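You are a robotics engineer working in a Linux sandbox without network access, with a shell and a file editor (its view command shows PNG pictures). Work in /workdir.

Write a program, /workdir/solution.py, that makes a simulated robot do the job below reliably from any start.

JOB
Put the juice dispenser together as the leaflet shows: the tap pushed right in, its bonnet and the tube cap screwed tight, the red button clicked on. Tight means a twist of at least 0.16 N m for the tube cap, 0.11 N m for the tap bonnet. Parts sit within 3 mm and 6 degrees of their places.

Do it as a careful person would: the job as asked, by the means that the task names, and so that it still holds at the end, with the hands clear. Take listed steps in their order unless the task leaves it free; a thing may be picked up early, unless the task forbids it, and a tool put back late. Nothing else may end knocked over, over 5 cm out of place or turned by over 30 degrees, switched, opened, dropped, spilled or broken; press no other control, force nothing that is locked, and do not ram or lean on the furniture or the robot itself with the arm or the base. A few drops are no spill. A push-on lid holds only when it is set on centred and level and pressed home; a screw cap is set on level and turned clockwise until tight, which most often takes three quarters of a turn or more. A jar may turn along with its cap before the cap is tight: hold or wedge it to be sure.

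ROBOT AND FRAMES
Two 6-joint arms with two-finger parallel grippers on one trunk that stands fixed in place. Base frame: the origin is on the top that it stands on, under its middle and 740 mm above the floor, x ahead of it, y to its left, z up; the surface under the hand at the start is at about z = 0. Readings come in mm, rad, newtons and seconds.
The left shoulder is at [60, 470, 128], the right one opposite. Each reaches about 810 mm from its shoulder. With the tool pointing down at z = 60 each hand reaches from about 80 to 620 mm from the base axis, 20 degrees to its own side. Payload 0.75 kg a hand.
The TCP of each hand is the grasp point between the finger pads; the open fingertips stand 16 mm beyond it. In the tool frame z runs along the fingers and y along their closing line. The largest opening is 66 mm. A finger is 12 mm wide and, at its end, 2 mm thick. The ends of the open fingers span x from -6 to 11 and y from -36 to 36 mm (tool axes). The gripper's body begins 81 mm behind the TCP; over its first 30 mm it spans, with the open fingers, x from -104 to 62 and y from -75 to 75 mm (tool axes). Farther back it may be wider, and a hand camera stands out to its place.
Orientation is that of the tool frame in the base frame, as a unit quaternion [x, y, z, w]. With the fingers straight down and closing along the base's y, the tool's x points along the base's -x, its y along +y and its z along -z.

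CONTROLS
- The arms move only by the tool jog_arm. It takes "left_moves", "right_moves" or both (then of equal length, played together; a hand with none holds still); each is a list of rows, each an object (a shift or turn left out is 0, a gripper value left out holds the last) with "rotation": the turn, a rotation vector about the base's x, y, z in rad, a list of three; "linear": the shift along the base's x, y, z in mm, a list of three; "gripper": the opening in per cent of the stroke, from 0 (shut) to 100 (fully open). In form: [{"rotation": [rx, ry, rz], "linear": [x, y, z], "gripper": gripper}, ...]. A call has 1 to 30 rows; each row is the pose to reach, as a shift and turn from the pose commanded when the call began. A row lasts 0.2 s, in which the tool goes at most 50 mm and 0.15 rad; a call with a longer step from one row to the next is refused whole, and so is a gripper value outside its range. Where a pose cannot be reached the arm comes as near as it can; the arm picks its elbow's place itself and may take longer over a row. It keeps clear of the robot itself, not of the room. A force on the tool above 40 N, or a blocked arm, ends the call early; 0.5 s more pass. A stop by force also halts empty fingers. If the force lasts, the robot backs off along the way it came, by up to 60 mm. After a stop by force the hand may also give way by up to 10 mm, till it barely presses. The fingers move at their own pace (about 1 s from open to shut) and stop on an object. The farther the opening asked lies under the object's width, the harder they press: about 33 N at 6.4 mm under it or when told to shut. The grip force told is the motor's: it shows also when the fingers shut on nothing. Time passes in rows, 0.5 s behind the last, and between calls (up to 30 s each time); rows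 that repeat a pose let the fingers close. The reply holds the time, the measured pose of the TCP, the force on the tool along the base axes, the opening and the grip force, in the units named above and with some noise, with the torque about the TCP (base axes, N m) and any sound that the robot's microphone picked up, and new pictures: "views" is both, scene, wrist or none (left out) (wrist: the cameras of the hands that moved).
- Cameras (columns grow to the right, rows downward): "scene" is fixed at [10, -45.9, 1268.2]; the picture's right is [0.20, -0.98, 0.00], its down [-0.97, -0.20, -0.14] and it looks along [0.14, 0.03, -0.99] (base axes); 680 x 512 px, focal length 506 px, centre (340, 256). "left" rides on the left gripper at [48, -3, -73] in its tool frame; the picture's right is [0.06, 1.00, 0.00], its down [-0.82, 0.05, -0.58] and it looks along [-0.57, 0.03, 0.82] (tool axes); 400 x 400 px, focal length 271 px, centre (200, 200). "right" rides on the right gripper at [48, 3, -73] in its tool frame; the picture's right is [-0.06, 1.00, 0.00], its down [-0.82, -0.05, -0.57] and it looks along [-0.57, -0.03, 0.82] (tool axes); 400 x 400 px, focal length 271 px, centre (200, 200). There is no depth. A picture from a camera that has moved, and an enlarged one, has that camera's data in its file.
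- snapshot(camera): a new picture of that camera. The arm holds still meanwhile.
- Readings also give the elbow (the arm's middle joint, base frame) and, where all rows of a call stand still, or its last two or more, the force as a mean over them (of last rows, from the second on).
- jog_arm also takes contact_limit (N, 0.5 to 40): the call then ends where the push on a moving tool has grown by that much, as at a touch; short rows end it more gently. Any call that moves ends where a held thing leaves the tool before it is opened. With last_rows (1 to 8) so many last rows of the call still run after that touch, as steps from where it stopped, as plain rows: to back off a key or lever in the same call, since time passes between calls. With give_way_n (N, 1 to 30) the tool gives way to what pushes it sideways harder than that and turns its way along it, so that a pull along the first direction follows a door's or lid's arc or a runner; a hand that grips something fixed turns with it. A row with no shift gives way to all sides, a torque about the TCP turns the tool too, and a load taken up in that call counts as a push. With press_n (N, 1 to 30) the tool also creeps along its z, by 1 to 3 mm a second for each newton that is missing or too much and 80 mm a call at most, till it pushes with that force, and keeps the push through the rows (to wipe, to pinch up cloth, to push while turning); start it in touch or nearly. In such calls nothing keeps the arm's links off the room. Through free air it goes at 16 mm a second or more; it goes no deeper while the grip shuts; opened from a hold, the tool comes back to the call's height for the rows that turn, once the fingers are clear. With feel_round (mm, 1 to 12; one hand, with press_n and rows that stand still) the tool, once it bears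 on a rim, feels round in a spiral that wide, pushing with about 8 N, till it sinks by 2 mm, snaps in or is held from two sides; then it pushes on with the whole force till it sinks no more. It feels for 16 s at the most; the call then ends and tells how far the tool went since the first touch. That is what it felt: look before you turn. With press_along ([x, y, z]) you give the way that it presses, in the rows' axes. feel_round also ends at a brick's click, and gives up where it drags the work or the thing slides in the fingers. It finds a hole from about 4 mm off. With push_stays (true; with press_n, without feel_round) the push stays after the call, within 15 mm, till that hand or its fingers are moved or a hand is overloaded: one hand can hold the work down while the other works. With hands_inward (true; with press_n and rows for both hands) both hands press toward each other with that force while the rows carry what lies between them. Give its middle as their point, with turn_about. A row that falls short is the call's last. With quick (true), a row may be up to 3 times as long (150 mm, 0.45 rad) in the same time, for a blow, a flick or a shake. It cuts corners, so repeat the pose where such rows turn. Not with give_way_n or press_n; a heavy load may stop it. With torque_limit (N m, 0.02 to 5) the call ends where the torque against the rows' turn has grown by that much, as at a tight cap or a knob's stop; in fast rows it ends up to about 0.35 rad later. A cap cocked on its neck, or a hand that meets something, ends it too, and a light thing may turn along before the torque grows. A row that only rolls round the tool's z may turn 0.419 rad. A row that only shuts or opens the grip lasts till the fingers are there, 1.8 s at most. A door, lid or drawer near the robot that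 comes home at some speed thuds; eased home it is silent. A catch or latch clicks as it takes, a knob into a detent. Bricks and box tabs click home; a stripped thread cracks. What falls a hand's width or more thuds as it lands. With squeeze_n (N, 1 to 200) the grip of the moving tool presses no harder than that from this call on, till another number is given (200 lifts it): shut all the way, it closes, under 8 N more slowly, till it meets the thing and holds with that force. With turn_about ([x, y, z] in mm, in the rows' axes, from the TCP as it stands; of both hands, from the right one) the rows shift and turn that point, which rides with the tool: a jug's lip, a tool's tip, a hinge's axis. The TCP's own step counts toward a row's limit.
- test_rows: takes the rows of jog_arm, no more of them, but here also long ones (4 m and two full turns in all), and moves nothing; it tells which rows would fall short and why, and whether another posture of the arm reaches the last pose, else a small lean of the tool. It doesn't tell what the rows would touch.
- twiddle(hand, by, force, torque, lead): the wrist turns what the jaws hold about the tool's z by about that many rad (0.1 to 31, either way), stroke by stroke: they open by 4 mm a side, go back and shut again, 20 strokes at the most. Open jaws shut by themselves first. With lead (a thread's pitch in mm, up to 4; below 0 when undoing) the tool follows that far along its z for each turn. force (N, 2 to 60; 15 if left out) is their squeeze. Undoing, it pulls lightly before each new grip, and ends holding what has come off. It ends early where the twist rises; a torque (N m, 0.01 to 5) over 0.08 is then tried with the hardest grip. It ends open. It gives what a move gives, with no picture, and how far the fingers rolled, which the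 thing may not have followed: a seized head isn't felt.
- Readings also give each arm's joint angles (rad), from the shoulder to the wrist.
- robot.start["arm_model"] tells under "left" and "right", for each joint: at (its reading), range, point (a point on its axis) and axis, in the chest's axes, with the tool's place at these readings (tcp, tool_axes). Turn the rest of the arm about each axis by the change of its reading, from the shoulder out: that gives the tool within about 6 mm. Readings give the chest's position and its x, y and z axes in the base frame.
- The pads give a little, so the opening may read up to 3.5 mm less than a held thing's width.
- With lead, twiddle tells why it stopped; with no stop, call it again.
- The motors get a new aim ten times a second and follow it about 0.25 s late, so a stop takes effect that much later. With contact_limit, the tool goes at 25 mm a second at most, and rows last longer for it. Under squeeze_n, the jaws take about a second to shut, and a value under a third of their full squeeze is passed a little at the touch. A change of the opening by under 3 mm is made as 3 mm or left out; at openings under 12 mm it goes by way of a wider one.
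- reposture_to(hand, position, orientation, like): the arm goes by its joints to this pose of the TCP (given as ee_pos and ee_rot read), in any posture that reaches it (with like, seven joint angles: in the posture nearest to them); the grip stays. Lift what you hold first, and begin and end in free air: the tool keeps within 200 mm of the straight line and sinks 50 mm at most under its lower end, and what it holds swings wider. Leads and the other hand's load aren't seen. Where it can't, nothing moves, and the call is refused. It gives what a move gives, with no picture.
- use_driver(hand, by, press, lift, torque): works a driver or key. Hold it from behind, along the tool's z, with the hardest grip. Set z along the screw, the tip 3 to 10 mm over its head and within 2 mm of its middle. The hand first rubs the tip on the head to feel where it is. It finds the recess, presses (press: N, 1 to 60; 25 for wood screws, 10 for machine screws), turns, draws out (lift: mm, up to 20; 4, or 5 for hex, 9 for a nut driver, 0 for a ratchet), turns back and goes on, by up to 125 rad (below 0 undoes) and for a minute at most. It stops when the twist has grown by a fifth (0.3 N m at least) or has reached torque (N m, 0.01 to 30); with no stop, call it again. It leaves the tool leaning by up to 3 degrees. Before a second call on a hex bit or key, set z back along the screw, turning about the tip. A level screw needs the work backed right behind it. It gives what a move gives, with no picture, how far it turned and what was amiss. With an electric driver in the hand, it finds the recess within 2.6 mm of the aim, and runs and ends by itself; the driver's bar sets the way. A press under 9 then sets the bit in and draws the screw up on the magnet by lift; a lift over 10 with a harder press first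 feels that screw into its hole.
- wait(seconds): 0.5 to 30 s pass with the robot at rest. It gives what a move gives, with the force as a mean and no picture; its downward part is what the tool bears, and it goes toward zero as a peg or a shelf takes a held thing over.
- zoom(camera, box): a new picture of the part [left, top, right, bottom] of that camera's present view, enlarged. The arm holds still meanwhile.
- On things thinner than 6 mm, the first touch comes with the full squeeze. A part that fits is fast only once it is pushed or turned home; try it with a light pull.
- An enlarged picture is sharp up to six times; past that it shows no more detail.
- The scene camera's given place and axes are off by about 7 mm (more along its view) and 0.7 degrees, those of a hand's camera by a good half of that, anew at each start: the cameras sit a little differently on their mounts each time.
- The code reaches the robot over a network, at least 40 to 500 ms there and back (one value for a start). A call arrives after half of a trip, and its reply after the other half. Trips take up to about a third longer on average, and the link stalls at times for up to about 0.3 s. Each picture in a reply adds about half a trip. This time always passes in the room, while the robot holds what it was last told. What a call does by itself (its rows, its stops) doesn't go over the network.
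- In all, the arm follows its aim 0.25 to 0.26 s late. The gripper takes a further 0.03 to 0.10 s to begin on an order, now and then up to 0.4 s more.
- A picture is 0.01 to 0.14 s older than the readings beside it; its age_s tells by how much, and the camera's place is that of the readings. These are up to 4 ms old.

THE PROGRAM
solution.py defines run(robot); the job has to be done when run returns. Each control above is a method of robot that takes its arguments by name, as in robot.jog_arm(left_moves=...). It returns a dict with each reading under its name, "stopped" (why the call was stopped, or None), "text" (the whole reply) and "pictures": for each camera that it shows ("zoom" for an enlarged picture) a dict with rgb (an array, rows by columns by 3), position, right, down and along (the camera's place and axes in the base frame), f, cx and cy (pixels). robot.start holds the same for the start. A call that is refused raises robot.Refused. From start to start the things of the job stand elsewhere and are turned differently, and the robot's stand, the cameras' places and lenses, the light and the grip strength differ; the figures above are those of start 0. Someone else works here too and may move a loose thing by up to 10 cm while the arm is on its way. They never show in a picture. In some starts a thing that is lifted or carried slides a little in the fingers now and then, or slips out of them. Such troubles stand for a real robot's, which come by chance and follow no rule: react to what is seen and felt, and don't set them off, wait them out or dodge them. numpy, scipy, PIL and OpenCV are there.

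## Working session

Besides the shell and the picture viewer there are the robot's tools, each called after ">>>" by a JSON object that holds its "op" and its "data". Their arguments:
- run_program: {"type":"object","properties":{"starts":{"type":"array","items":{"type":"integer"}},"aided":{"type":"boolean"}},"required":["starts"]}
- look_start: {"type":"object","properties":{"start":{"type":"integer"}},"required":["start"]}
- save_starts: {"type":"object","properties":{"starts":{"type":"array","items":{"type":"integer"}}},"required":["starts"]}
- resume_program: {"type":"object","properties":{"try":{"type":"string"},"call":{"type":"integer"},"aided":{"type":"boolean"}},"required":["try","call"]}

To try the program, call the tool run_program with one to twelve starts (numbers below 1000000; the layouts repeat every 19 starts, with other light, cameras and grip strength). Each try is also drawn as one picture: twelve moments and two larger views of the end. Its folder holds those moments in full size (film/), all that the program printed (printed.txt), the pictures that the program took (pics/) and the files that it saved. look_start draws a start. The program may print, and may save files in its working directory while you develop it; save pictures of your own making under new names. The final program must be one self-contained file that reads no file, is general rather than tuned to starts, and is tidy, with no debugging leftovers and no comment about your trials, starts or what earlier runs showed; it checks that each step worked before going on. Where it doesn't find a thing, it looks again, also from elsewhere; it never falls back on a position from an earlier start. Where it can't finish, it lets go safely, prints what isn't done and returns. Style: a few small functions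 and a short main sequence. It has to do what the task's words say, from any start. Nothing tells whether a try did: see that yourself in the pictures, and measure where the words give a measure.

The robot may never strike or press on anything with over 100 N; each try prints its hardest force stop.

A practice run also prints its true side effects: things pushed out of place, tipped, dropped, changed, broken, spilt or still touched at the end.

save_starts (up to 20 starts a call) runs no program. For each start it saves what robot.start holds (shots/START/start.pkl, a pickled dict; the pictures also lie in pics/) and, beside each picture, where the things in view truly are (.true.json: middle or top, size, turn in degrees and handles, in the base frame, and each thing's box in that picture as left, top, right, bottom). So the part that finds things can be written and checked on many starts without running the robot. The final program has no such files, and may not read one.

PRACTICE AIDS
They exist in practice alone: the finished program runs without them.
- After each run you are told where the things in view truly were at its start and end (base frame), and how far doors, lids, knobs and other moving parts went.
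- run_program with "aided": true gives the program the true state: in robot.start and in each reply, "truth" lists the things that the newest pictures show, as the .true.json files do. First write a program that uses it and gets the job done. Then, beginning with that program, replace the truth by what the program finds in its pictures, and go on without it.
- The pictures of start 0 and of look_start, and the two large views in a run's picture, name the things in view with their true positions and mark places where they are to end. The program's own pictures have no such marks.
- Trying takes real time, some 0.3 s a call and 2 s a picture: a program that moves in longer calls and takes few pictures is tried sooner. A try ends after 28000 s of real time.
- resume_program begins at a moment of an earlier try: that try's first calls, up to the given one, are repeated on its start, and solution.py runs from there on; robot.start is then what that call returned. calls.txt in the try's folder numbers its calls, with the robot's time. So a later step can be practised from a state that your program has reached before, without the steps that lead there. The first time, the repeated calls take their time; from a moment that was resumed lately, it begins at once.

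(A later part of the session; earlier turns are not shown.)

View /workdir/runs/001_start0/film.png

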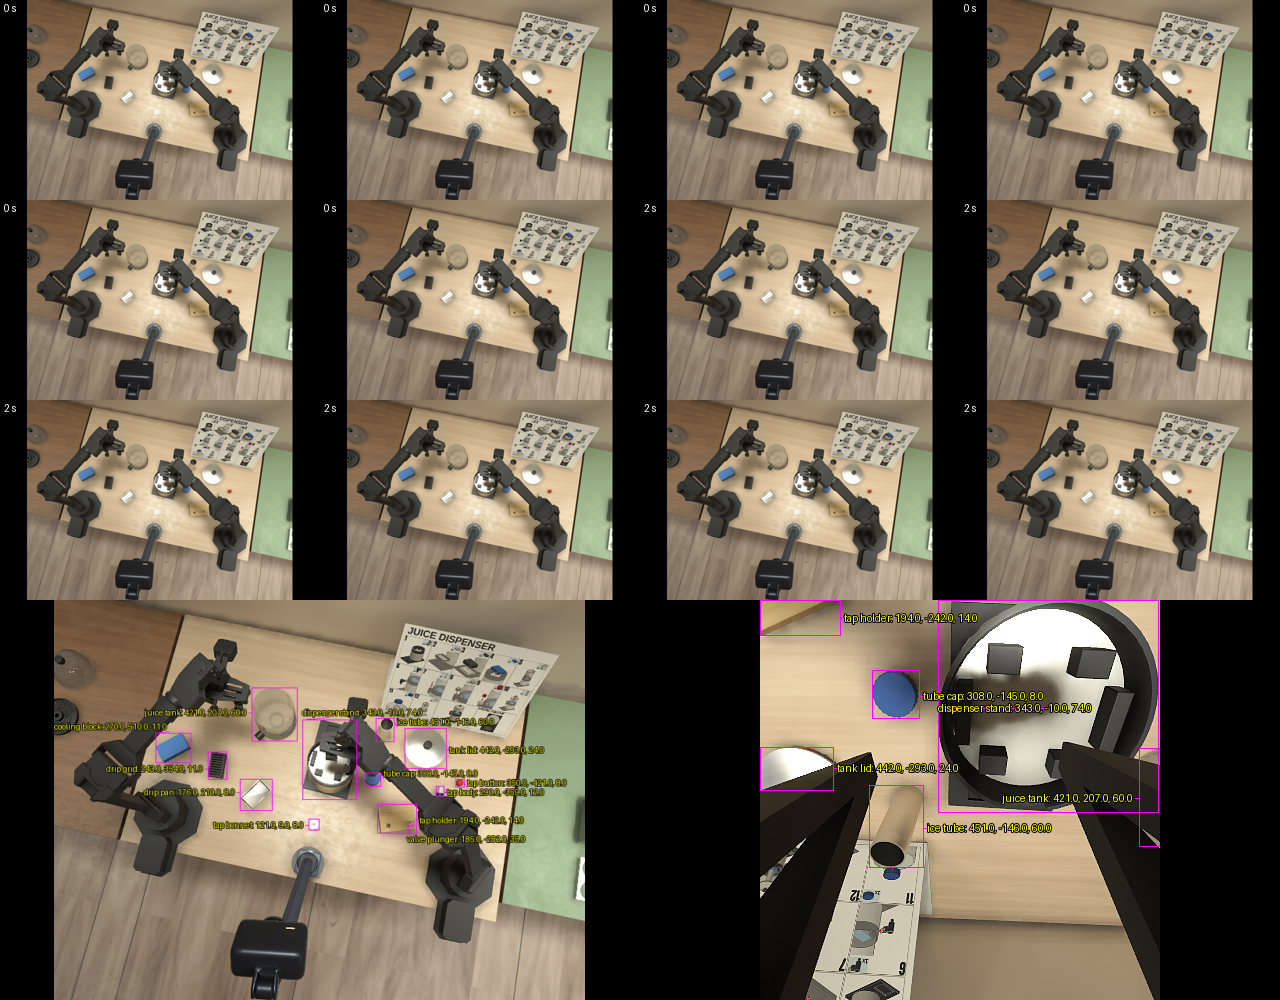

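```bash
cd /workdir; cat > tool_layouts.py <<'EOF'
import json,glob,numpy as np
from PIL import Image
from collections import defaultdict
D=defaultdict(dict)
for s in range(19):
    for c in ['scene','left','right']:
        t=json.load(open(f'shots/{s}/pics/000_{c}.true.json'))
        for th in t['things']:
            D[th['name']][s]=th
for n,d in D.items():
    print(n)
    for s in range(19):
        if s in d:
            th=d[s]; print('  ',s,th['centre'],th['size'],th['yaw'],th['tilt'],th['foot_top_z'],{k:v for k,v in th.items() if k not in('name','centre','size','yaw','tilt','foot_top_z','box')})
        else: print('  ',s,'-')
ims=[Image.open(f'shots/{s}/pics/000_scene.png') for s in range(19)]
for k in range(0,19,6):
    W=Image.new('RGB',(680*3,512*2))
    for i,im in enumerate(ims[k:k+6]): W.paste(im,(680*(i%3),512*(i//3)))
    W.save(f'pics/lay{k}.png')
EOF
python3 tool_layouts.py
```

```text
dispenser stand
   0 [343.0, -10.0, 74.0] [148.0, 236.0, 147.0] 88.0 0 [0.0, 147.0] {}
   1 [365.0, -35.0, 74.0] [148.0, 236.0, 147.0] -77.0 0 [0.0, 147.0] {}
   2 [373.0, 45.0, 74.0] [148.0, 236.0, 147.0] 95.0 0 [0.0, 147.0] {}
   3 [339.0, 8.0, 74.0] [148.0, 236.0, 147.0] 96.0 0 [0.0, 147.0] {}
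   4 [368.0, -1.0, 74.0] [148.0, 236.0, 147.0] -88.0 0 [0.0, 147.0] {}
   5 [384.0, 0.0, 74.0] [148.0, 236.0, 147.0] -87.0 0 [0.0, 147.0] {}
   6 [375.0, -3.0, 74.0] [148.0, 236.0, 147.0] -79.0 0 [0.0, 147.0] {}
   7 [285.0, -23.0, 74.0] [148.0, 236.0, 147.0] 87.0 0 [0.0, 147.0] {}
   8 [387.0, -2.0, 74.0] [148.0, 236.0, 147.0] -92.0 0 [0.0, 147.0] {}
   9 [295.0, -62.0, 74.0] [148.0, 236.0, 147.0] -89.0 0 [0.0, 147.0] {}
   10 [342.0, -38.0, 74.0] [148.0, 236.0, 147.0] -85.0 0 [0.0, 147.0] {}
   11 [350.0, 10.0, 74.0] [148.0, 236.0, 147.0] -95.0 0 [0.0, 147.0] {}
   12 [345.0, 93.0, 74.0] [148.0, 236.0, 147.0] 88.0 0 [0.0, 147.0] {}
   13 [378.0, -14.0, 74.0] [148.0, 236.0, 147.0] 93.0 0 [0.0, 147.0] {}
   14 [269.0, -43.0, 74.0] [148.0, 236.0, 147.0] -85.0 0 [0.0, 147.0] {}
   15 [306.0, 50.0, 74.0] [148.0, 236.0, 147.0] -90.0 0 [0.0, 147.0] {}
   16 [215.0, -18.0, 74.0] [148.0, 236.0, 147.0] -103.0 0 [0.0, 147.0] {}
   17 [510.0, 62.0, 74.0] [148.0, 236.0, 147.0] -88.0 0 [0.0, 147.0] {}
   18 [379.0, -7.0, 74.0] [148.0, 236.0, 147.0] -73.0 0 [0.0, 147.0] {}
drip pan
   0 [176.0, 210.0, 8.0] [90.0, 56.0, 16.0] 147.0 0 [0.0, 16.0] {}
   1 [178.0, -92.0, 8.0] [90.0, 56.0, 16.0] -72.0 0 [0.0, 16.0] {}
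   2 [213.0, 259.0, 8.0] [90.0, 56.0, 16.0] -30.0 0 [0.0, 16.0] {}
   3 [345.0, 457.0, 8.0] [90.0, 56.0, 16.0] 34.0 0 [0.0, 16.0] {}
   4 [385.0, 202.0, 8.0] [90.0, 56.0, 16.0] 166.0 0 [0.0, 16.0] {}
   5 [146.0, 101.0, 8.0] [90.0, 56.0, 16.0] 57.0 0 [0.0, 16.0] {}
   6 [200.0, 200.0, 8.0] [90.0, 56.0, 16.0] -69.0 0 [0.0, 16.0] {}
   7 [302.0, 157.0, 8.0] [90.0, 56.0, 16.0] -53.0 0 [0.0, 16.0] {}
   8 [230.0, 147.0, 8.0] [90.0, 56.0, 16.0] -90.0 0 [0.0, 16.0] {}
   9 [46.0, 238.0, 8.0] [90.0, 56.0, 16.0] 130.0 0 [0.0, 16.0] {}
   10 [171.0, 253.0, 8.0] [90.0, 56.0, 16.0] 3.0 0 [0.0, 16.0] {}
   11 [162.0, 106.0, 8.0] [90.0, 56.0, 16.0] 78.0 0 [0.0, 16.0] {}
   12 [250.0, 311.0, 8.0] [90.0, 56.0, 16.0] 145.0 0 [0.0, 16.0] {}
   13 [176.0, 165.0, 8.0] [90.0, 56.0, 16.0] 58.0 0 [0.0, 16.0] {}
   14 [344.0, 381.0, 8.0] [90.0, 56.0, 16.0] -143.0 0 [0.0, 16.0] {}
   15 [266.0, 395.0, 8.0] [90.0, 56.0, 16.0] -150.0 0 [0.0, 16.0] {}
   16 [481.0, 12.0, 8.0] [90.0, 56.0, 16.0] -77.0 0 [0.0, 16.0] {}
   17 [200.0, 231.0, 8.0] [90.0, 56.0, 16.0] 42.0 0 [0.0, 16.0] {}
   18 [177.0, -2.0, 8.0] [90.0, 56.0, 16.0] 97.0 0 [0.0, 16.0] {}
drip grid
   0 [243.0, 354.0, 11.0] [80.0, 46.0, 21.0] 5.0 0 [0.0, 21.0] {}
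   1 [167.0, 119.0, 11.0] [80.0, 46.0, 21.0] 57.0 0 [0.0, 21.0] {}
   2 [426.0, 453.0, 11.0] [80.0, 46.0, 21.0] 128.0 0 [0.0, 21.0] {}
   3 [269.0, 258.0, 11.0] [80.0, 46.0, 21.0] 147.0 0 [0.0, 21.0] {}
   4 [227.0, 157.0, 11.0] [80.0, 46.0, 21.0] 66.0 0 [0.0, 21.0] {}
   5 [179.0, 314.0, 11.0] [80.0, 46.0, 21.0] 144.0 0 [0.0, 21.0] {}
   6 [447.0, 391.0, 11.0] [80.0, 46.0, 21.0] 180.0 0 [0.0, 21.0] {}
   7 [153.0, 356.0, 11.0] [80.0, 46.0, 21.0] -97.0 0 [0.0, 21.0] {}
   8 [375.0, 187.0, 11.0] [80.0, 46.0, 21.0] 0.0 0 [0.0, 21.0] {}
   9 [105.0, 54.0, 11.0] [80.0, 46.0, 21.0] 44.0 0 [0.0, 21.0] {}
   10 [520.0, 298.0, 11.0] [80.0, 46.0, 21.0] -17.0 0 [0.0, 21.0] {}
   11 [251.0, 210.0, 11.0] [80.0, 46.0, 21.0] -19.0 0 [0.0, 21.0] {}
   12 [282.0, 479.0, 11.0] [80.0, 46.0, 21.0] -171.0 0 [0.0, 21.0] {}
   13 [301.0, 243.0, 11.0] [80.0, 46.0, 21.0] 140.0 0 [0.0, 21.0] {}
   14 [107.0, 125.0, 11.0] [80.0, 46.0, 21.0] 68.0 0 [0.0, 21.0] {}
   15 [411.0, 517.0, 11.0] [80.0, 46.0, 21.0] 132.0 0 [0.0, 21.0] {}
   16 [195.0, 154.0, 11.0] [80.0, 46.0, 21.0] 150.0 0 [0.0, 21.0] {}
   17 [155.0, 16.0, 11.0] [80.0, 46.0, 21.0] 84.0 0 [0.0, 21.0] {}
   18 [309.0, 251.0, 11.0] [80.0, 46.0, 21.0] 103.0 0 [0.0, 21.0] {}
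cooling block
   0 [270.0, 510.0, 11.0] [95.0, 56.0, 21.0] -48.0 0 [0.0, 21.0] {}
   1 [127.0, 285.0, 11.0] [95.0, 56.0, 21.0] 170.0 0 [0.0, 21.0] {}
   2 [275.0, 420.0, 11.0] [95.0, 56.0, 21.0] 26.0 0 [0.0, 21.0] {}
   3 [218.0, 457.0, 11.0] [95.0, 56.0, 21.0] 135.0 0 [0.0, 21.0] {}
   4 [277.0, 345.0, 11.0] [95.0, 56.0, 21.0] -179.0 0 [0.0, 21.0] {}
   5 [450.0, 429.0, 11.0] [95.0, 56.0, 21.0] 3.0 0 [0.0, 21.0] {}
   6 [233.0, 351.0, 11.0] [95.0, 56.0, 21.0] -156.0 0 [0.0, 21.0] {}
   7 [79.0, 166.0, 11.0] [95.0, 56.0, 21.0] -172.0 0 [0.0, 21.0] {}
   8 [256.0, 479.0, 11.0] [95.0, 56.0, 21.0] 39.0 0 [0.0, 21.0] {}
   9 [336.0, 100.0, 11.0] [95.0, 56.0, 21.0] -166.0 0 [0.0, 21.0] {}
   10 [277.0, 350.0, 11.0] [95.0, 56.0, 21.0] -90.0 0 [0.0, 21.0] {}
   11 [137.0, 323.0, 11.0] [95.0, 56.0, 21.0] -126.0 0 [0.0, 21.0] {}
   12 [142.0, 191.0, 11.0] [95.0, 56.0, 21.0] -78.0 0 [0.0, 21.0] {}
   13 [233.0, 411.0, 11.0] [95.0, 56.0, 21.0] 148.0 0 [0.0, 21.0] {}
   14 [223.0, 166.0, 11.0] [95.0, 56.0, 21.0] 90.0 0 [0.0, 21.0] {}
   15 [4.0, 175.0, 11.0] [95.0, 56.0, 21.0] -100.0 0 [0.0, 21.0] {}
   16 [174.0, 347.0, 11.0] [95.0, 56.0, 21.0] -171.0 0 [0.0, 21.0] {}
   17 [251.0, 441.0, 11.0] [95.0, 56.0, 21.0] -33.0 0 [0.0, 21.0] {}
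   18 [166.0, 259.0, 11.0] [95.0, 56.0, 21.0] 102.0 0 [0.0, 21.0] {}
juice tank
   0 [421.0, 207.0, 60.0] [130.0, 153.0, 120.0] -122.0 0 [0.0, 120.0] {}
   1 [380.0, 291.0, 60.0] [130.0, 153.0, 120.0] 95.0 0 [0.0, 120.0] {}
   2 [425.0, 252.0, 60.0] [130.0, 153.0, 120.0] 43.0 0 [0.0, 120.0] {}
   3 [517.0, 222.0, 60.0] [130.0, 153.0, 120.0] 47.0 0 [0.0, 120.0] {}
   4 [602.0, 241.0, 60.0] [130.0, 153.0, 120.0] 60.0 0 [0.0, 120.0] {}
   5 [413.0, 243.0, 60.0] [130.0, 153.0, 120.0] 47.0 0 [0.0, 120.0] {}
   6 [532.0, 216.0, 60.0] [130.0, 153.0, 120.0] 139.0 0 [0.0, 120.0] {}
   7 [363.0, 329.0, 60.0] [130.0, 153.0, 120.0] -54.0 0 [0.0, 120.0] {}
   8 [524.0, 222.0, 60.0] [130.0, 153.0, 120.0] 177.0 0 [0.0, 120.0] {}
   9 [494.0, 173.0, 60.0] [130.0, 153.0, 120.0] 16.0 0 [0.0, 120.0] {}
   10 [510.0, 147.0, 60.0] [130.0, 153.0, 120.0] 103.0 0 [0.0, 120.0] {}
   11 [390.0, 260.0, 60.0] [130.0, 153.0, 120.0] -11.0 0 [0.0, 120.0] {}
   12 [438.0, 293.0, 60.0] [130.0, 153.0, 120.0] 2.0 0 [0.0, 120.0] {}
   13 [485.0, 171.0, 60.0] [130.0, 153.0, 120.0] -108.0 0 [0.0, 120.0] {}
   14 [410.0, 187.0, 60.0] [130.0, 153.0, 120.0] 43.0 0 [0.0, 120.0] {}
   15 [473.0, 233.0, 60.0] [130.0, 153.0, 120.0] -109.0 0 [0.0, 120.0] {}
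   16 [375.0, 314.0, 60.0] [130.0, 153.0, 120.0] -27.0 0 [0.0, 120.0] {}
   17 [421.0, 279.0, 60.0] [130.0, 153.0, 120.0] 141.0 0 [0.0, 120.0] {}
   18 [459.0, 344.0, 60.0] [130.0, 153.0, 120.0] 61.0 0 [0.0, 120.0] {}
tap body
   0 [290.0, -359.0, 12.0] [25.0, 68.0, 56.0] 2.0 90 [-1.0, 25.0] {}
   1 [178.0, -371.0, 12.0] [25.0, 68.0, 56.0] 89.0 90 [-1.0, 25.0] {}
   2 [75.0, -295.0, 12.0] [25.0, 68.0, 56.0] -84.0 90 [-1.0, 25.0] {}
   3 [86.0, -99.0, 12.0] [25.0, 68.0, 56.0] -109.0 90 [-1.0, 25.0] {}
   4 [175.0, -41.0, 12.0] [25.0, 68.0, 56.0] -152.0 90 [-1.0, 25.0] {}
   5 [277.0, -440.0, 12.0] [25.0, 68.0, 56.0] -134.0 90 [-1.0, 25.0] {}
   6 [282.0, -165.0, 12.0] [25.0, 68.0, 56.0] -162.0 90 [-1.0, 25.0] {}
   7 [44.0, -154.0, 12.0] [25.0, 68.0, 56.0] 56.0 90 [-1.0, 25.0] {}
   8 [57.0, -245.0, 12.0] [25.0, 68.0, 56.0] -13.0 90 [-1.0, 25.0] {}
   9 [194.0, -188.0, 12.0] [25.0, 68.0, 56.0] -42.0 90 [-1.0, 25.0] {}
   10 [67.0, -215.0, 12.0] [25.0, 68.0, 56.0] 126.0 90 [-1.0, 25.0] {}
   11 [190.0, -385.0, 12.0] [25.0, 68.0, 56.0] -37.0 90 [-1.0, 25.0] {}
   12 [416.0, -157.0, 12.0] [25.0, 68.0, 56.0] 154.0 90 [-1.0, 25.0] {}
   13 [176.0, -140.0, 12.0] [25.0, 68.0, 56.0] -22.0 90 [-1.0, 25.0] {}
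   14 [68.0, -171.0, 12.0] [25.0, 68.0, 56.0] 151.0 90 [-1.0, 25.0] {}
   15 [124.0, -95.0, 12.0] [25.0, 68.0, 56.0] 170.0 90 [-1.0, 25.0] {}
   16 [367.0, -488.0, 12.0] [25.0, 68.0, 56.0] 29.0 90 [-1.0, 25.0] {}
   17 [297.0, 44.0, 12.0] [25.0, 68.0, 56.0] -90.0 90 [-1.0, 25.0] {}
   18 [246.0, -453.0, 12.0] [25.0, 68.0, 56.0] -28.0 90 [-1.0, 25.0] {}
valve plunger
   0 [185.0, -282.0, 35.0] [12.0, 12.0, 50.0] -72.0 0 [10.0, 60.0] {}
   1 [249.0, -340.0, 35.0] [12.0, 12.0, 50.0] -90.0 0 [10.0, 60.0] {}
   2 [179.0, -186.0, 35.0] [12.0, 12.0, 50.0] -94.0 0 [10.0, 60.0] {}
   3 [247.0, -249.0, 35.0] [12.0, 12.0, 50.0] -85.0 0 [10.0, 60.0] {}
   4 [221.0, -271.0, 35.0] [12.0, 12.0, 50.0] -77.0 0 [10.0, 60.0] {}
   5 [270.0, -291.0, 35.0] [12.0, 12.0, 50.0] -79.0 0 [10.0, 60.0] {}
   6 [192.0, -297.0, 35.0] [12.0, 12.0, 50.0] -91.0 0 [10.0, 60.0] {}
   7 [205.0, -348.0, 35.0] [12.0, 12.0, 50.0] -93.0 0 [10.0, 60.0] {}
   8 [253.0, -345.0, 35.0] [12.0, 12.0, 50.0] -86.0 0 [10.0, 60.0] {}
   9 -
   10 [210.0, -364.0, 35.0] [12.0, 12.0, 50.0] -94.0 0 [10.0, 60.0] {}
   11 [259.0, -297.0, 35.0] [12.0, 12.0, 50.0] -93.0 0 [10.0, 60.0] {}
   12 [171.0, -230.0, 35.0] [12.0, 12.0, 50.0] -117.0 0 [10.0, 60.0] {}
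   13 [264.0, -302.0, 35.0] [12.0, 12.0, 50.0] -90.0 0 [10.0, 60.0] {}
   14 [201.0, -357.0, 35.0] [12.0, 12.0, 50.0] -92.0 0 [10.0, 60.0] {}
   15 [204.0, -280.0, 35.0] [12.0, 12.0, 50.0] -89.0 0 [10.0, 60.0] {}
   16 [135.0, -342.0, 35.0] [12.0, 12.0, 50.0] -112.0 0 [10.0, 60.0] {}
   17 [214.0, -275.0, 35.0] [12.0, 12.0, 50.0] -96.0 0 [10.0, 60.0] {}
   18 [249.0, -290.0, 35.0] [12.0, 12.0, 50.0] -90.0 0 [10.0, 60.0] {}
ice tube
   0 [451.0, -146.0, 60.0] [40.0, 40.0, 120.0] 159.0 0 [0.0, 120.0] {}
   1 [410.0, -194.0, 60.0] [40.0, 40.0, 120.0] -65.0 0 [0.0, 120.0] {}
   2 [469.0, -140.0, 60.0] [40.0, 40.0, 120.0] 11.0 0 [0.0, 120.0] {}
   3 [440.0, -158.0, 60.0] [40.0, 40.0, 120.0] -175.0 0 [0.0, 120.0] {}
   4 [456.0, -172.0, 60.0] [40.0, 40.0, 120.0] -8.0 0 [0.0, 120.0] {}
   5 [423.0, -146.0, 60.0] [40.0, 40.0, 120.0] -16.0 0 [0.0, 120.0] {}
   6 [429.0, -166.0, 60.0] [40.0, 40.0, 120.0] -76.0 0 [0.0, 120.0] {}
   7 [483.0, -41.0, 60.0] [40.0, 40.0, 120.0] 28.0 0 [0.0, 120.0] {}
   8 [440.0, -130.0, 60.0] [40.0, 40.0, 120.0] -34.0 0 [0.0, 120.0] {}
   9 [378.0, -204.0, 60.0] [40.0, 40.0, 120.0] -68.0 0 [0.0, 120.0] {}
   10 [423.0, -222.0, 60.0] [40.0, 40.0, 120.0] 61.0 0 [0.0, 120.0] {}
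   11 [450.0, -119.0, 60.0] [40.0, 40.0, 120.0] -110.0 0 [0.0, 120.0] {}
   12 [426.0, -77.0, 60.0] [40.0, 40.0, 120.0] -87.0 0 [0.0, 120.0] {}
   13 [428.0, -131.0, 60.0] [40.0, 40.0, 120.0] -85.0 0 [0.0, 120.0] {}
   14 [409.0, -200.0, 60.0] [40.0, 40.0, 120.0] -179.0 0 [0.0, 120.0] {}
   15 [349.0, -135.0, 60.0] [40.0, 40.0, 120.0] 125.0 0 [0.0, 120.0] {}
   16 [467.0, -103.0, 60.0] [40.0, 40.0, 120.0] -118.0 0 [0.0, 120.0] {}
   17 [442.0, -169.0, 60.0] [40.0, 40.0, 120.0] 143.0 0 [0.0, 120.0] {}
   18 [430.0, -182.0, 60.0] [40.0, 40.0, 120.0] -71.0 0 [0.0, 120.0] {}
tank lid
   0 [442.0, -293.0, 24.0] [134.0, 134.0, 47.0] -85.0 0 [0.0, 47.0] {}
   1 [418.0, -360.0, 24.0] [134.0, 134.0, 47.0] 101.0 0 [0.0, 47.0] {}
   2 [392.0, -323.0, 24.0] [134.0, 134.0, 47.0] -11.0 0 [0.0, 47.0] {}
   3 [396.0, -374.0, 24.0] [134.0, 134.0, 47.0] -4.0 0 [0.0, 47.0] {}
   4 [398.0, -418.0, 24.0] [134.0, 134.0, 47.0] 69.0 0 [0.0, 47.0] {}
   5 [433.0, -276.0, 24.0] [134.0, 134.0, 47.0] -87.0 0 [0.0, 47.0] {}
   6 [370.0, -319.0, 24.0] [134.0, 134.0, 47.0] 90.0 0 [0.0, 47.0] {}
   7 [368.0, -323.0, 24.0] [134.0, 134.0, 47.0] 78.0 0 [0.0, 47.0] {}
   8 [420.0, -281.0, 24.0] [134.0, 134.0, 47.0] -79.0 0 [0.0, 47.0] {}
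   9 [362.0, -339.0, 24.0] [134.0, 134.0, 47.0] -29.0 0 [0.0, 47.0] {}
   10 [367.0, -341.0, 24.0] [134.0, 134.0, 47.0] -86.0 0 [0.0, 47.0] {}
   11 [380.0, -451.0, 24.0] [134.0, 134.0, 47.0] 178.0 0 [0.0, 47.0] {}
   12 [374.0, -317.0, 24.0] [134.0, 134.0, 47.0] 75.0 0 [0.0, 47.0] {}
   13 [432.0, -259.0, 24.0] [134.0, 134.0, 47.0] 88.0 0 [0.0, 47.0] {}
   14 [351.0, -351.0, 24.0] [134.0, 134.0, 47.0] -2.0 0 [0.0, 47.0] {}
   15 [353.0, -270.0, 24.0] [134.0, 134.0, 47.0] -87.0 0 [0.0, 47.0] {}
   16 [360.0, -320.0, 24.0] [134.0, 134.0, 47.0] -101.0 0 [0.0, 47.0] {}
   17 [368.0, -388.0, 24.0] [134.0, 134.0, 47.0] -3.0 0 [0.0, 47.0] {}
   18 [412.0, -371.0, 24.0] [134.0, 134.0, 47.0] 177.0 0 [0.0, 47.0] {}
tap bonnet
   0 [121.0, 9.0, 8.0] [33.0, 33.0, 16.0] -121.0 0 [0.0, 16.0] {}
   1 [278.0, -176.0, 8.0] [33.0, 33.0, 16.0] -70.0 0 [0.0, 16.0] {}
   2 [309.0, -100.0, 8.0] [33.0, 33.0, 16.0] 16.0 0 [0.0, 16.0] {}
   3 [170.0, -170.0, 8.0] [33.0, 33.0, 16.0] -52.0 0 [0.0, 16.0] {}
   4 [331.0, -133.0, 8.0] [33.0, 33.0, 16.0] 47.0 0 [0.0, 16.0] {}
   5 [211.0, -121.0, 8.0] [33.0, 33.0, 16.0] -15.0 0 [0.0, 16.0] {}
   6 [198.0, -127.0, 8.0] [33.0, 33.0, 16.0] 69.0 0 [0.0, 16.0] {}
   7 [167.0, -177.0, 8.0] [33.0, 33.0, 16.0] -76.0 0 [0.0, 16.0] {}
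   8 [81.0, -106.0, 8.0] [33.0, 33.0, 16.0] 111.0 0 [0.0, 16.0] {}
   9 [67.0, -216.0, 8.0] [33.0, 33.0, 16.0] -176.0 0 [0.0, 16.0] {}
   10 [158.0, -68.0, 8.0] [33.0, 33.0, 16.0] 113.0 0 [0.0, 16.0] {}
   11 [183.0, -110.0, 8.0] [33.0, 33.0, 16.0] 132.0 0 [0.0, 16.0] {}
   12 [110.0, 40.0, 8.0] [33.0, 33.0, 16.0] -8.0 0 [0.0, 16.0] {}
   13 [203.0, 22.0, 8.0] [33.0, 33.0, 16.0] -137.0 0 [0.0, 16.0] {}
   14 [249.0, -226.0, 8.0] [33.0, 33.0, 16.0] -167.0 0 [0.0, 16.0] {}
   15 [118.0, -8.0, 8.0] [33.0, 33.0, 16.0] 118.0 0 [0.0, 16.0] {}
   16 [168.0, -184.0, 8.0] [33.0, 33.0, 16.0] 80.0 0 [0.0, 16.0] {}
   17 [176.0, -137.0, 8.0] [33.0, 33.0, 16.0] 158.0 0 [0.0, 16.0] {}
   18 [81.0, -177.0, 8.0] [33.0, 33.0, 16.0] -112.0 0 [0.0, 16.0] {}
tap button
   0 [350.0, -421.0, 8.0] [22.0, 22.0, 16.0] 14.0 0 [0.0, 16.0] {}
   1 [98.0, -336.0, 8.0] [22.0, 22.0, 16.0] -157.0 0 [0.0, 16.0] {}
   2 -
   3 [154.0, -333.0, 8.0] [22.0, 22.0, 16.0] 81.0 0 [0.0, 16.0] {}
   4 [165.0, -341.0, 8.0] [22.0, 22.0, 16.0] 96.0 0 [0.0, 16.0] {}
   5 [86.0, -204.0, 8.0] [22.0, 22.0, 16.0] 114.0 0 [0.0, 16.0] {}
   6 [173.0, -385.0, 8.0] [22.0, 22.0, 16.0] 147.0 0 [0.0, 16.0] {}
   7 [244.0, -478.0, 8.0] [22.0, 22.0, 16.0] 111.0 0 [0.0, 16.0] {}
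   8 [184.0, -347.0, 8.0] [22.0, 22.0, 16.0] -151.0 0 [0.0, 16.0] {}
   9 [63.0, -315.0, 8.0] [22.0, 22.0, 16.0] -7.0 0 [0.0, 16.0] {}
   10 [337.0, -523.0, 8.0] [22.0, 22.0, 16.0] 126.0 0 [0.0, 16.0] {}
   11 [136.0, -247.0, 8.0] [22.0, 22.0, 16.0] -72.0 0 [0.0, 16.0] {}
   12 [362.0, -451.0, 8.0] [22.0, 22.0, 16.0] 167.0 0 [0.0, 16.0] {}
   13 [97.0, -296.0, 8.0] [22.0, 22.0, 16.0] 33.0 0 [0.0, 16.0] {}
   14 [331.0, -503.0, 8.0] [22.0, 22.0, 16.0] 84.0 0 [0.0, 16.0] {}
   15 [12.0, -243.0, 8.0] [22.0, 22.0, 16.0] 55.0 0 [0.0, 16.0] {}
   16 [185.0, -425.0, 8.0] [22.0, 22.0, 16.0] -87.0 0 [0.0, 16.0] {}
   17 [95.0, -332.0, 8.0] [22.0, 22.0, 16.0] -142.0 0 [0.0, 16.0] {}
   18 [174.0, -338.0, 8.0] [22.0, 22.0, 16.0] -49.0 0 [0.0, 16.0] {}
tube cap
   0 [308.0, -145.0, 8.0] [49.0, 49.0, 16.0] -84.0 0 [0.0, 16.0] {}
   1 [340.0, -190.0, 8.0] [49.0, 49.0, 16.0] -90.0 0 [0.0, 16.0] {}
   2 [397.0, -89.0, 8.0] [49.0, 49.0, 16.0] 92.0 0 [0.0, 16.0] {}
   3 [387.0, -258.0, 8.0] [49.0, 49.0, 16.0] -176.0 0 [0.0, 16.0] {}
   4 [338.0, -248.0, 8.0] [49.0, 49.0, 16.0] 111.0 0 [0.0, 16.0] {}
   5 [327.0, -131.0, 8.0] [49.0, 49.0, 16.0] -19.0 0 [0.0, 16.0] {}
   6 [354.0, -155.0, 8.0] [49.0, 49.0, 16.0] -79.0 0 [0.0, 16.0] {}
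   7 [359.0, -176.0, 8.0] [49.0, 49.0, 16.0] -59.0 0 [0.0, 16.0] {}
   8 [260.0, -176.0, 8.0] [49.0, 49.0, 16.0] 144.0 0 [0.0, 16.0] {}
   9 [303.0, -183.0, 8.0] [49.0, 49.0, 16.0] -98.0 0 [0.0, 16.0] {}
   10 [301.0, -215.0, 8.0] [49.0, 49.0, 16.0] 4.0 0 [0.0, 16.0] {}
   11 [296.0, -127.0, 8.0] [49.0, 49.0, 16.0] -88.0 0 [0.0, 16.0] {}
   12 [188.0, -55.0, 8.0] [49.0, 49.0, 16.0] -123.0 0 [0.0, 16.0] {}
   13 [271.0, -153.0, 8.0] [49.0, 49.0, 16.0] 67.0 0 [0.0, 16.0] {}
   14 [341.0, -228.0, 8.0] [49.0, 49.0, 16.0] -107.0 0 [0.0, 16.0] {}
   15 [220.0, -87.0, 8.0] [49.0, 49.0, 16.0] -173.0 0 [0.0, 16.0] {}
   16 [336.0, -194.0, 8.0] [49.0, 49.0, 16.0] -1.0 0 [0.0, 16.0] {}
   17 [332.0, -40.0, 8.0] [49.0, 49.0, 16.0] -117.0 0 [0.0, 16.0] {}
   18 [358.0, -209.0, 8.0] [49.0, 49.0, 16.0] 92.0 0 [0.0, 16.0] {}
tap holder
   0 [194.0, -242.0, 14.0] [110.0, 80.0, 29.0] -72.0 0 [0.0, 29.0] {}
   1 [270.0, -305.0, 14.0] [110.0, 80.0, 29.0] -90.0 0 [0.0, 29.0] {}
   2 [202.0, -152.0, 14.0] [110.0, 80.0, 29.0] -94.0 0 [0.0, 29.0] {}
   3 [265.0, -213.0, 14.0] [110.0, 80.0, 29.0] -85.0 0 [0.0, 29.0] {}
   4 [234.0, -232.0, 14.0] [110.0, 80.0, 29.0] -77.0 0 [0.0, 29.0] {}
   5 [284.0, -252.0, 14.0] [110.0, 80.0, 29.0] -79.0 0 [0.0, 29.0] {}
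   6 [213.0, -262.0, 14.0] [110.0, 80.0, 29.0] -91.0 0 [0.0, 29.0] {}
   7 [227.0, -314.0, 14.0] [110.0, 80.0, 29.0] -93.0 0 [0.0, 29.0] {}
   8 [272.0, -309.0, 14.0] [110.0, 80.0, 29.0] -86.0 0 [0.0, 29.0] {}
   9 [205.0, -308.0, 14.0] [110.0, 80.0, 29.0] -98.0 0 [0.0, 29.0] {}
   10 [233.0, -331.0, 14.0] [110.0, 80.0, 29.0] -94.0 0 [0.0, 29.0] {}
   11 [282.0, -263.0, 14.0] [110.0, 80.0, 29.0] -93.0 0 [0.0, 29.0] {}
   12 [206.0, -208.0, 14.0] [110.0, 80.0, 29.0] -117.0 0 [0.0, 29.0] {}
   13 [285.0, -267.0, 14.0] [110.0, 80.0, 29.0] -90.0 0 [0.0, 29.0] {}
   14 [223.0, -323.0, 14.0] [110.0, 80.0, 29.0] -92.0 0 [0.0, 29.0] {}
   15 [225.0, -245.0, 14.0] [110.0, 80.0, 29.0] -89.0 0 [0.0, 29.0] {}
   16 [167.0, -317.0, 14.0] [110.0, 80.0, 29.0] -112.0 0 [0.0, 29.0] {}
   17 [238.0, -242.0, 14.0] [110.0, 80.0, 29.0] -96.0 0 [0.0, 29.0] {}
   18 [270.0, -255.0, 14.0] [110.0, 80.0, 29.0] -90.0 0 [0.0, 29.0] {}
leaflet
   0 -
   1 [624.0, -321.0, 133.0] [420.0, 193.0, 265.0] -90.0 0 [0.0, 265.0] {}
   2 [619.0, -216.0, 133.0] [420.0, 193.0, 265.0] -88.0 0 [0.0, 265.0] {}
   3 [629.0, -250.0, 133.0] [420.0, 193.0, 265.0] -90.0 0 [0.0, 265.0] {}
   4 -
   5 [619.0, -336.0, 133.0] [420.0, 193.0, 265.0] -89.0 0 [0.0, 265.0] {}
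   6 [627.0, -265.0, 133.0] [420.0, 193.0, 265.0] -91.0 0 [0.0, 265.0] {}
   7 [575.0, -320.0, 133.0] [420.0, 193.0, 265.0] -92.0 0 [0.0, 265.0] {}
   8 [627.0, -261.0, 133.0] [420.0, 193.0, 265.0] -90.0 0 [0.0, 265.0] {}
   9 [579.0, -330.0, 133.0] [420.0, 193.0, 265.0] -90.0 0 [0.0, 265.0] {}
   10 [570.0, -353.0, 133.0] [420.0, 193.0, 265.0] -91.0 0 [0.0, 265.0] {}
   11 [601.0, -291.0, 133.0] [420.0, 193.0, 265.0] -88.0 0 [0.0, 265.0] {}
   12 [578.0, -213.0, 133.0] [420.0, 193.0, 265.0] -91.0 0 [0.0, 265.0] {}
   13 [628.0, -300.0, 133.0] [420.0, 193.0, 265.0] -89.0 0 [0.0, 265.0] {}
   14 [568.0, -354.0, 133.0] [420.0, 193.0, 265.0] -89.0 0 [0.0, 265.0] {}
   15 [550.0, -274.0, 133.0] [420.0, 193.0, 265.0] -90.0 0 [0.0, 265.0] {}
   16 [565.0, -388.0, 133.0] [420.0, 193.0, 265.0] -90.0 0 [0.0, 265.0] {}
   17 [629.0, -280.0, 133.0] [420.0, 193.0, 265.0] -90.0 0 [0.0, 265.0] {}
   18 [629.0, -280.0, 133.0] [420.0, 193.0, 265.0] -90.0 0 [0.0, 265.0] {}
```

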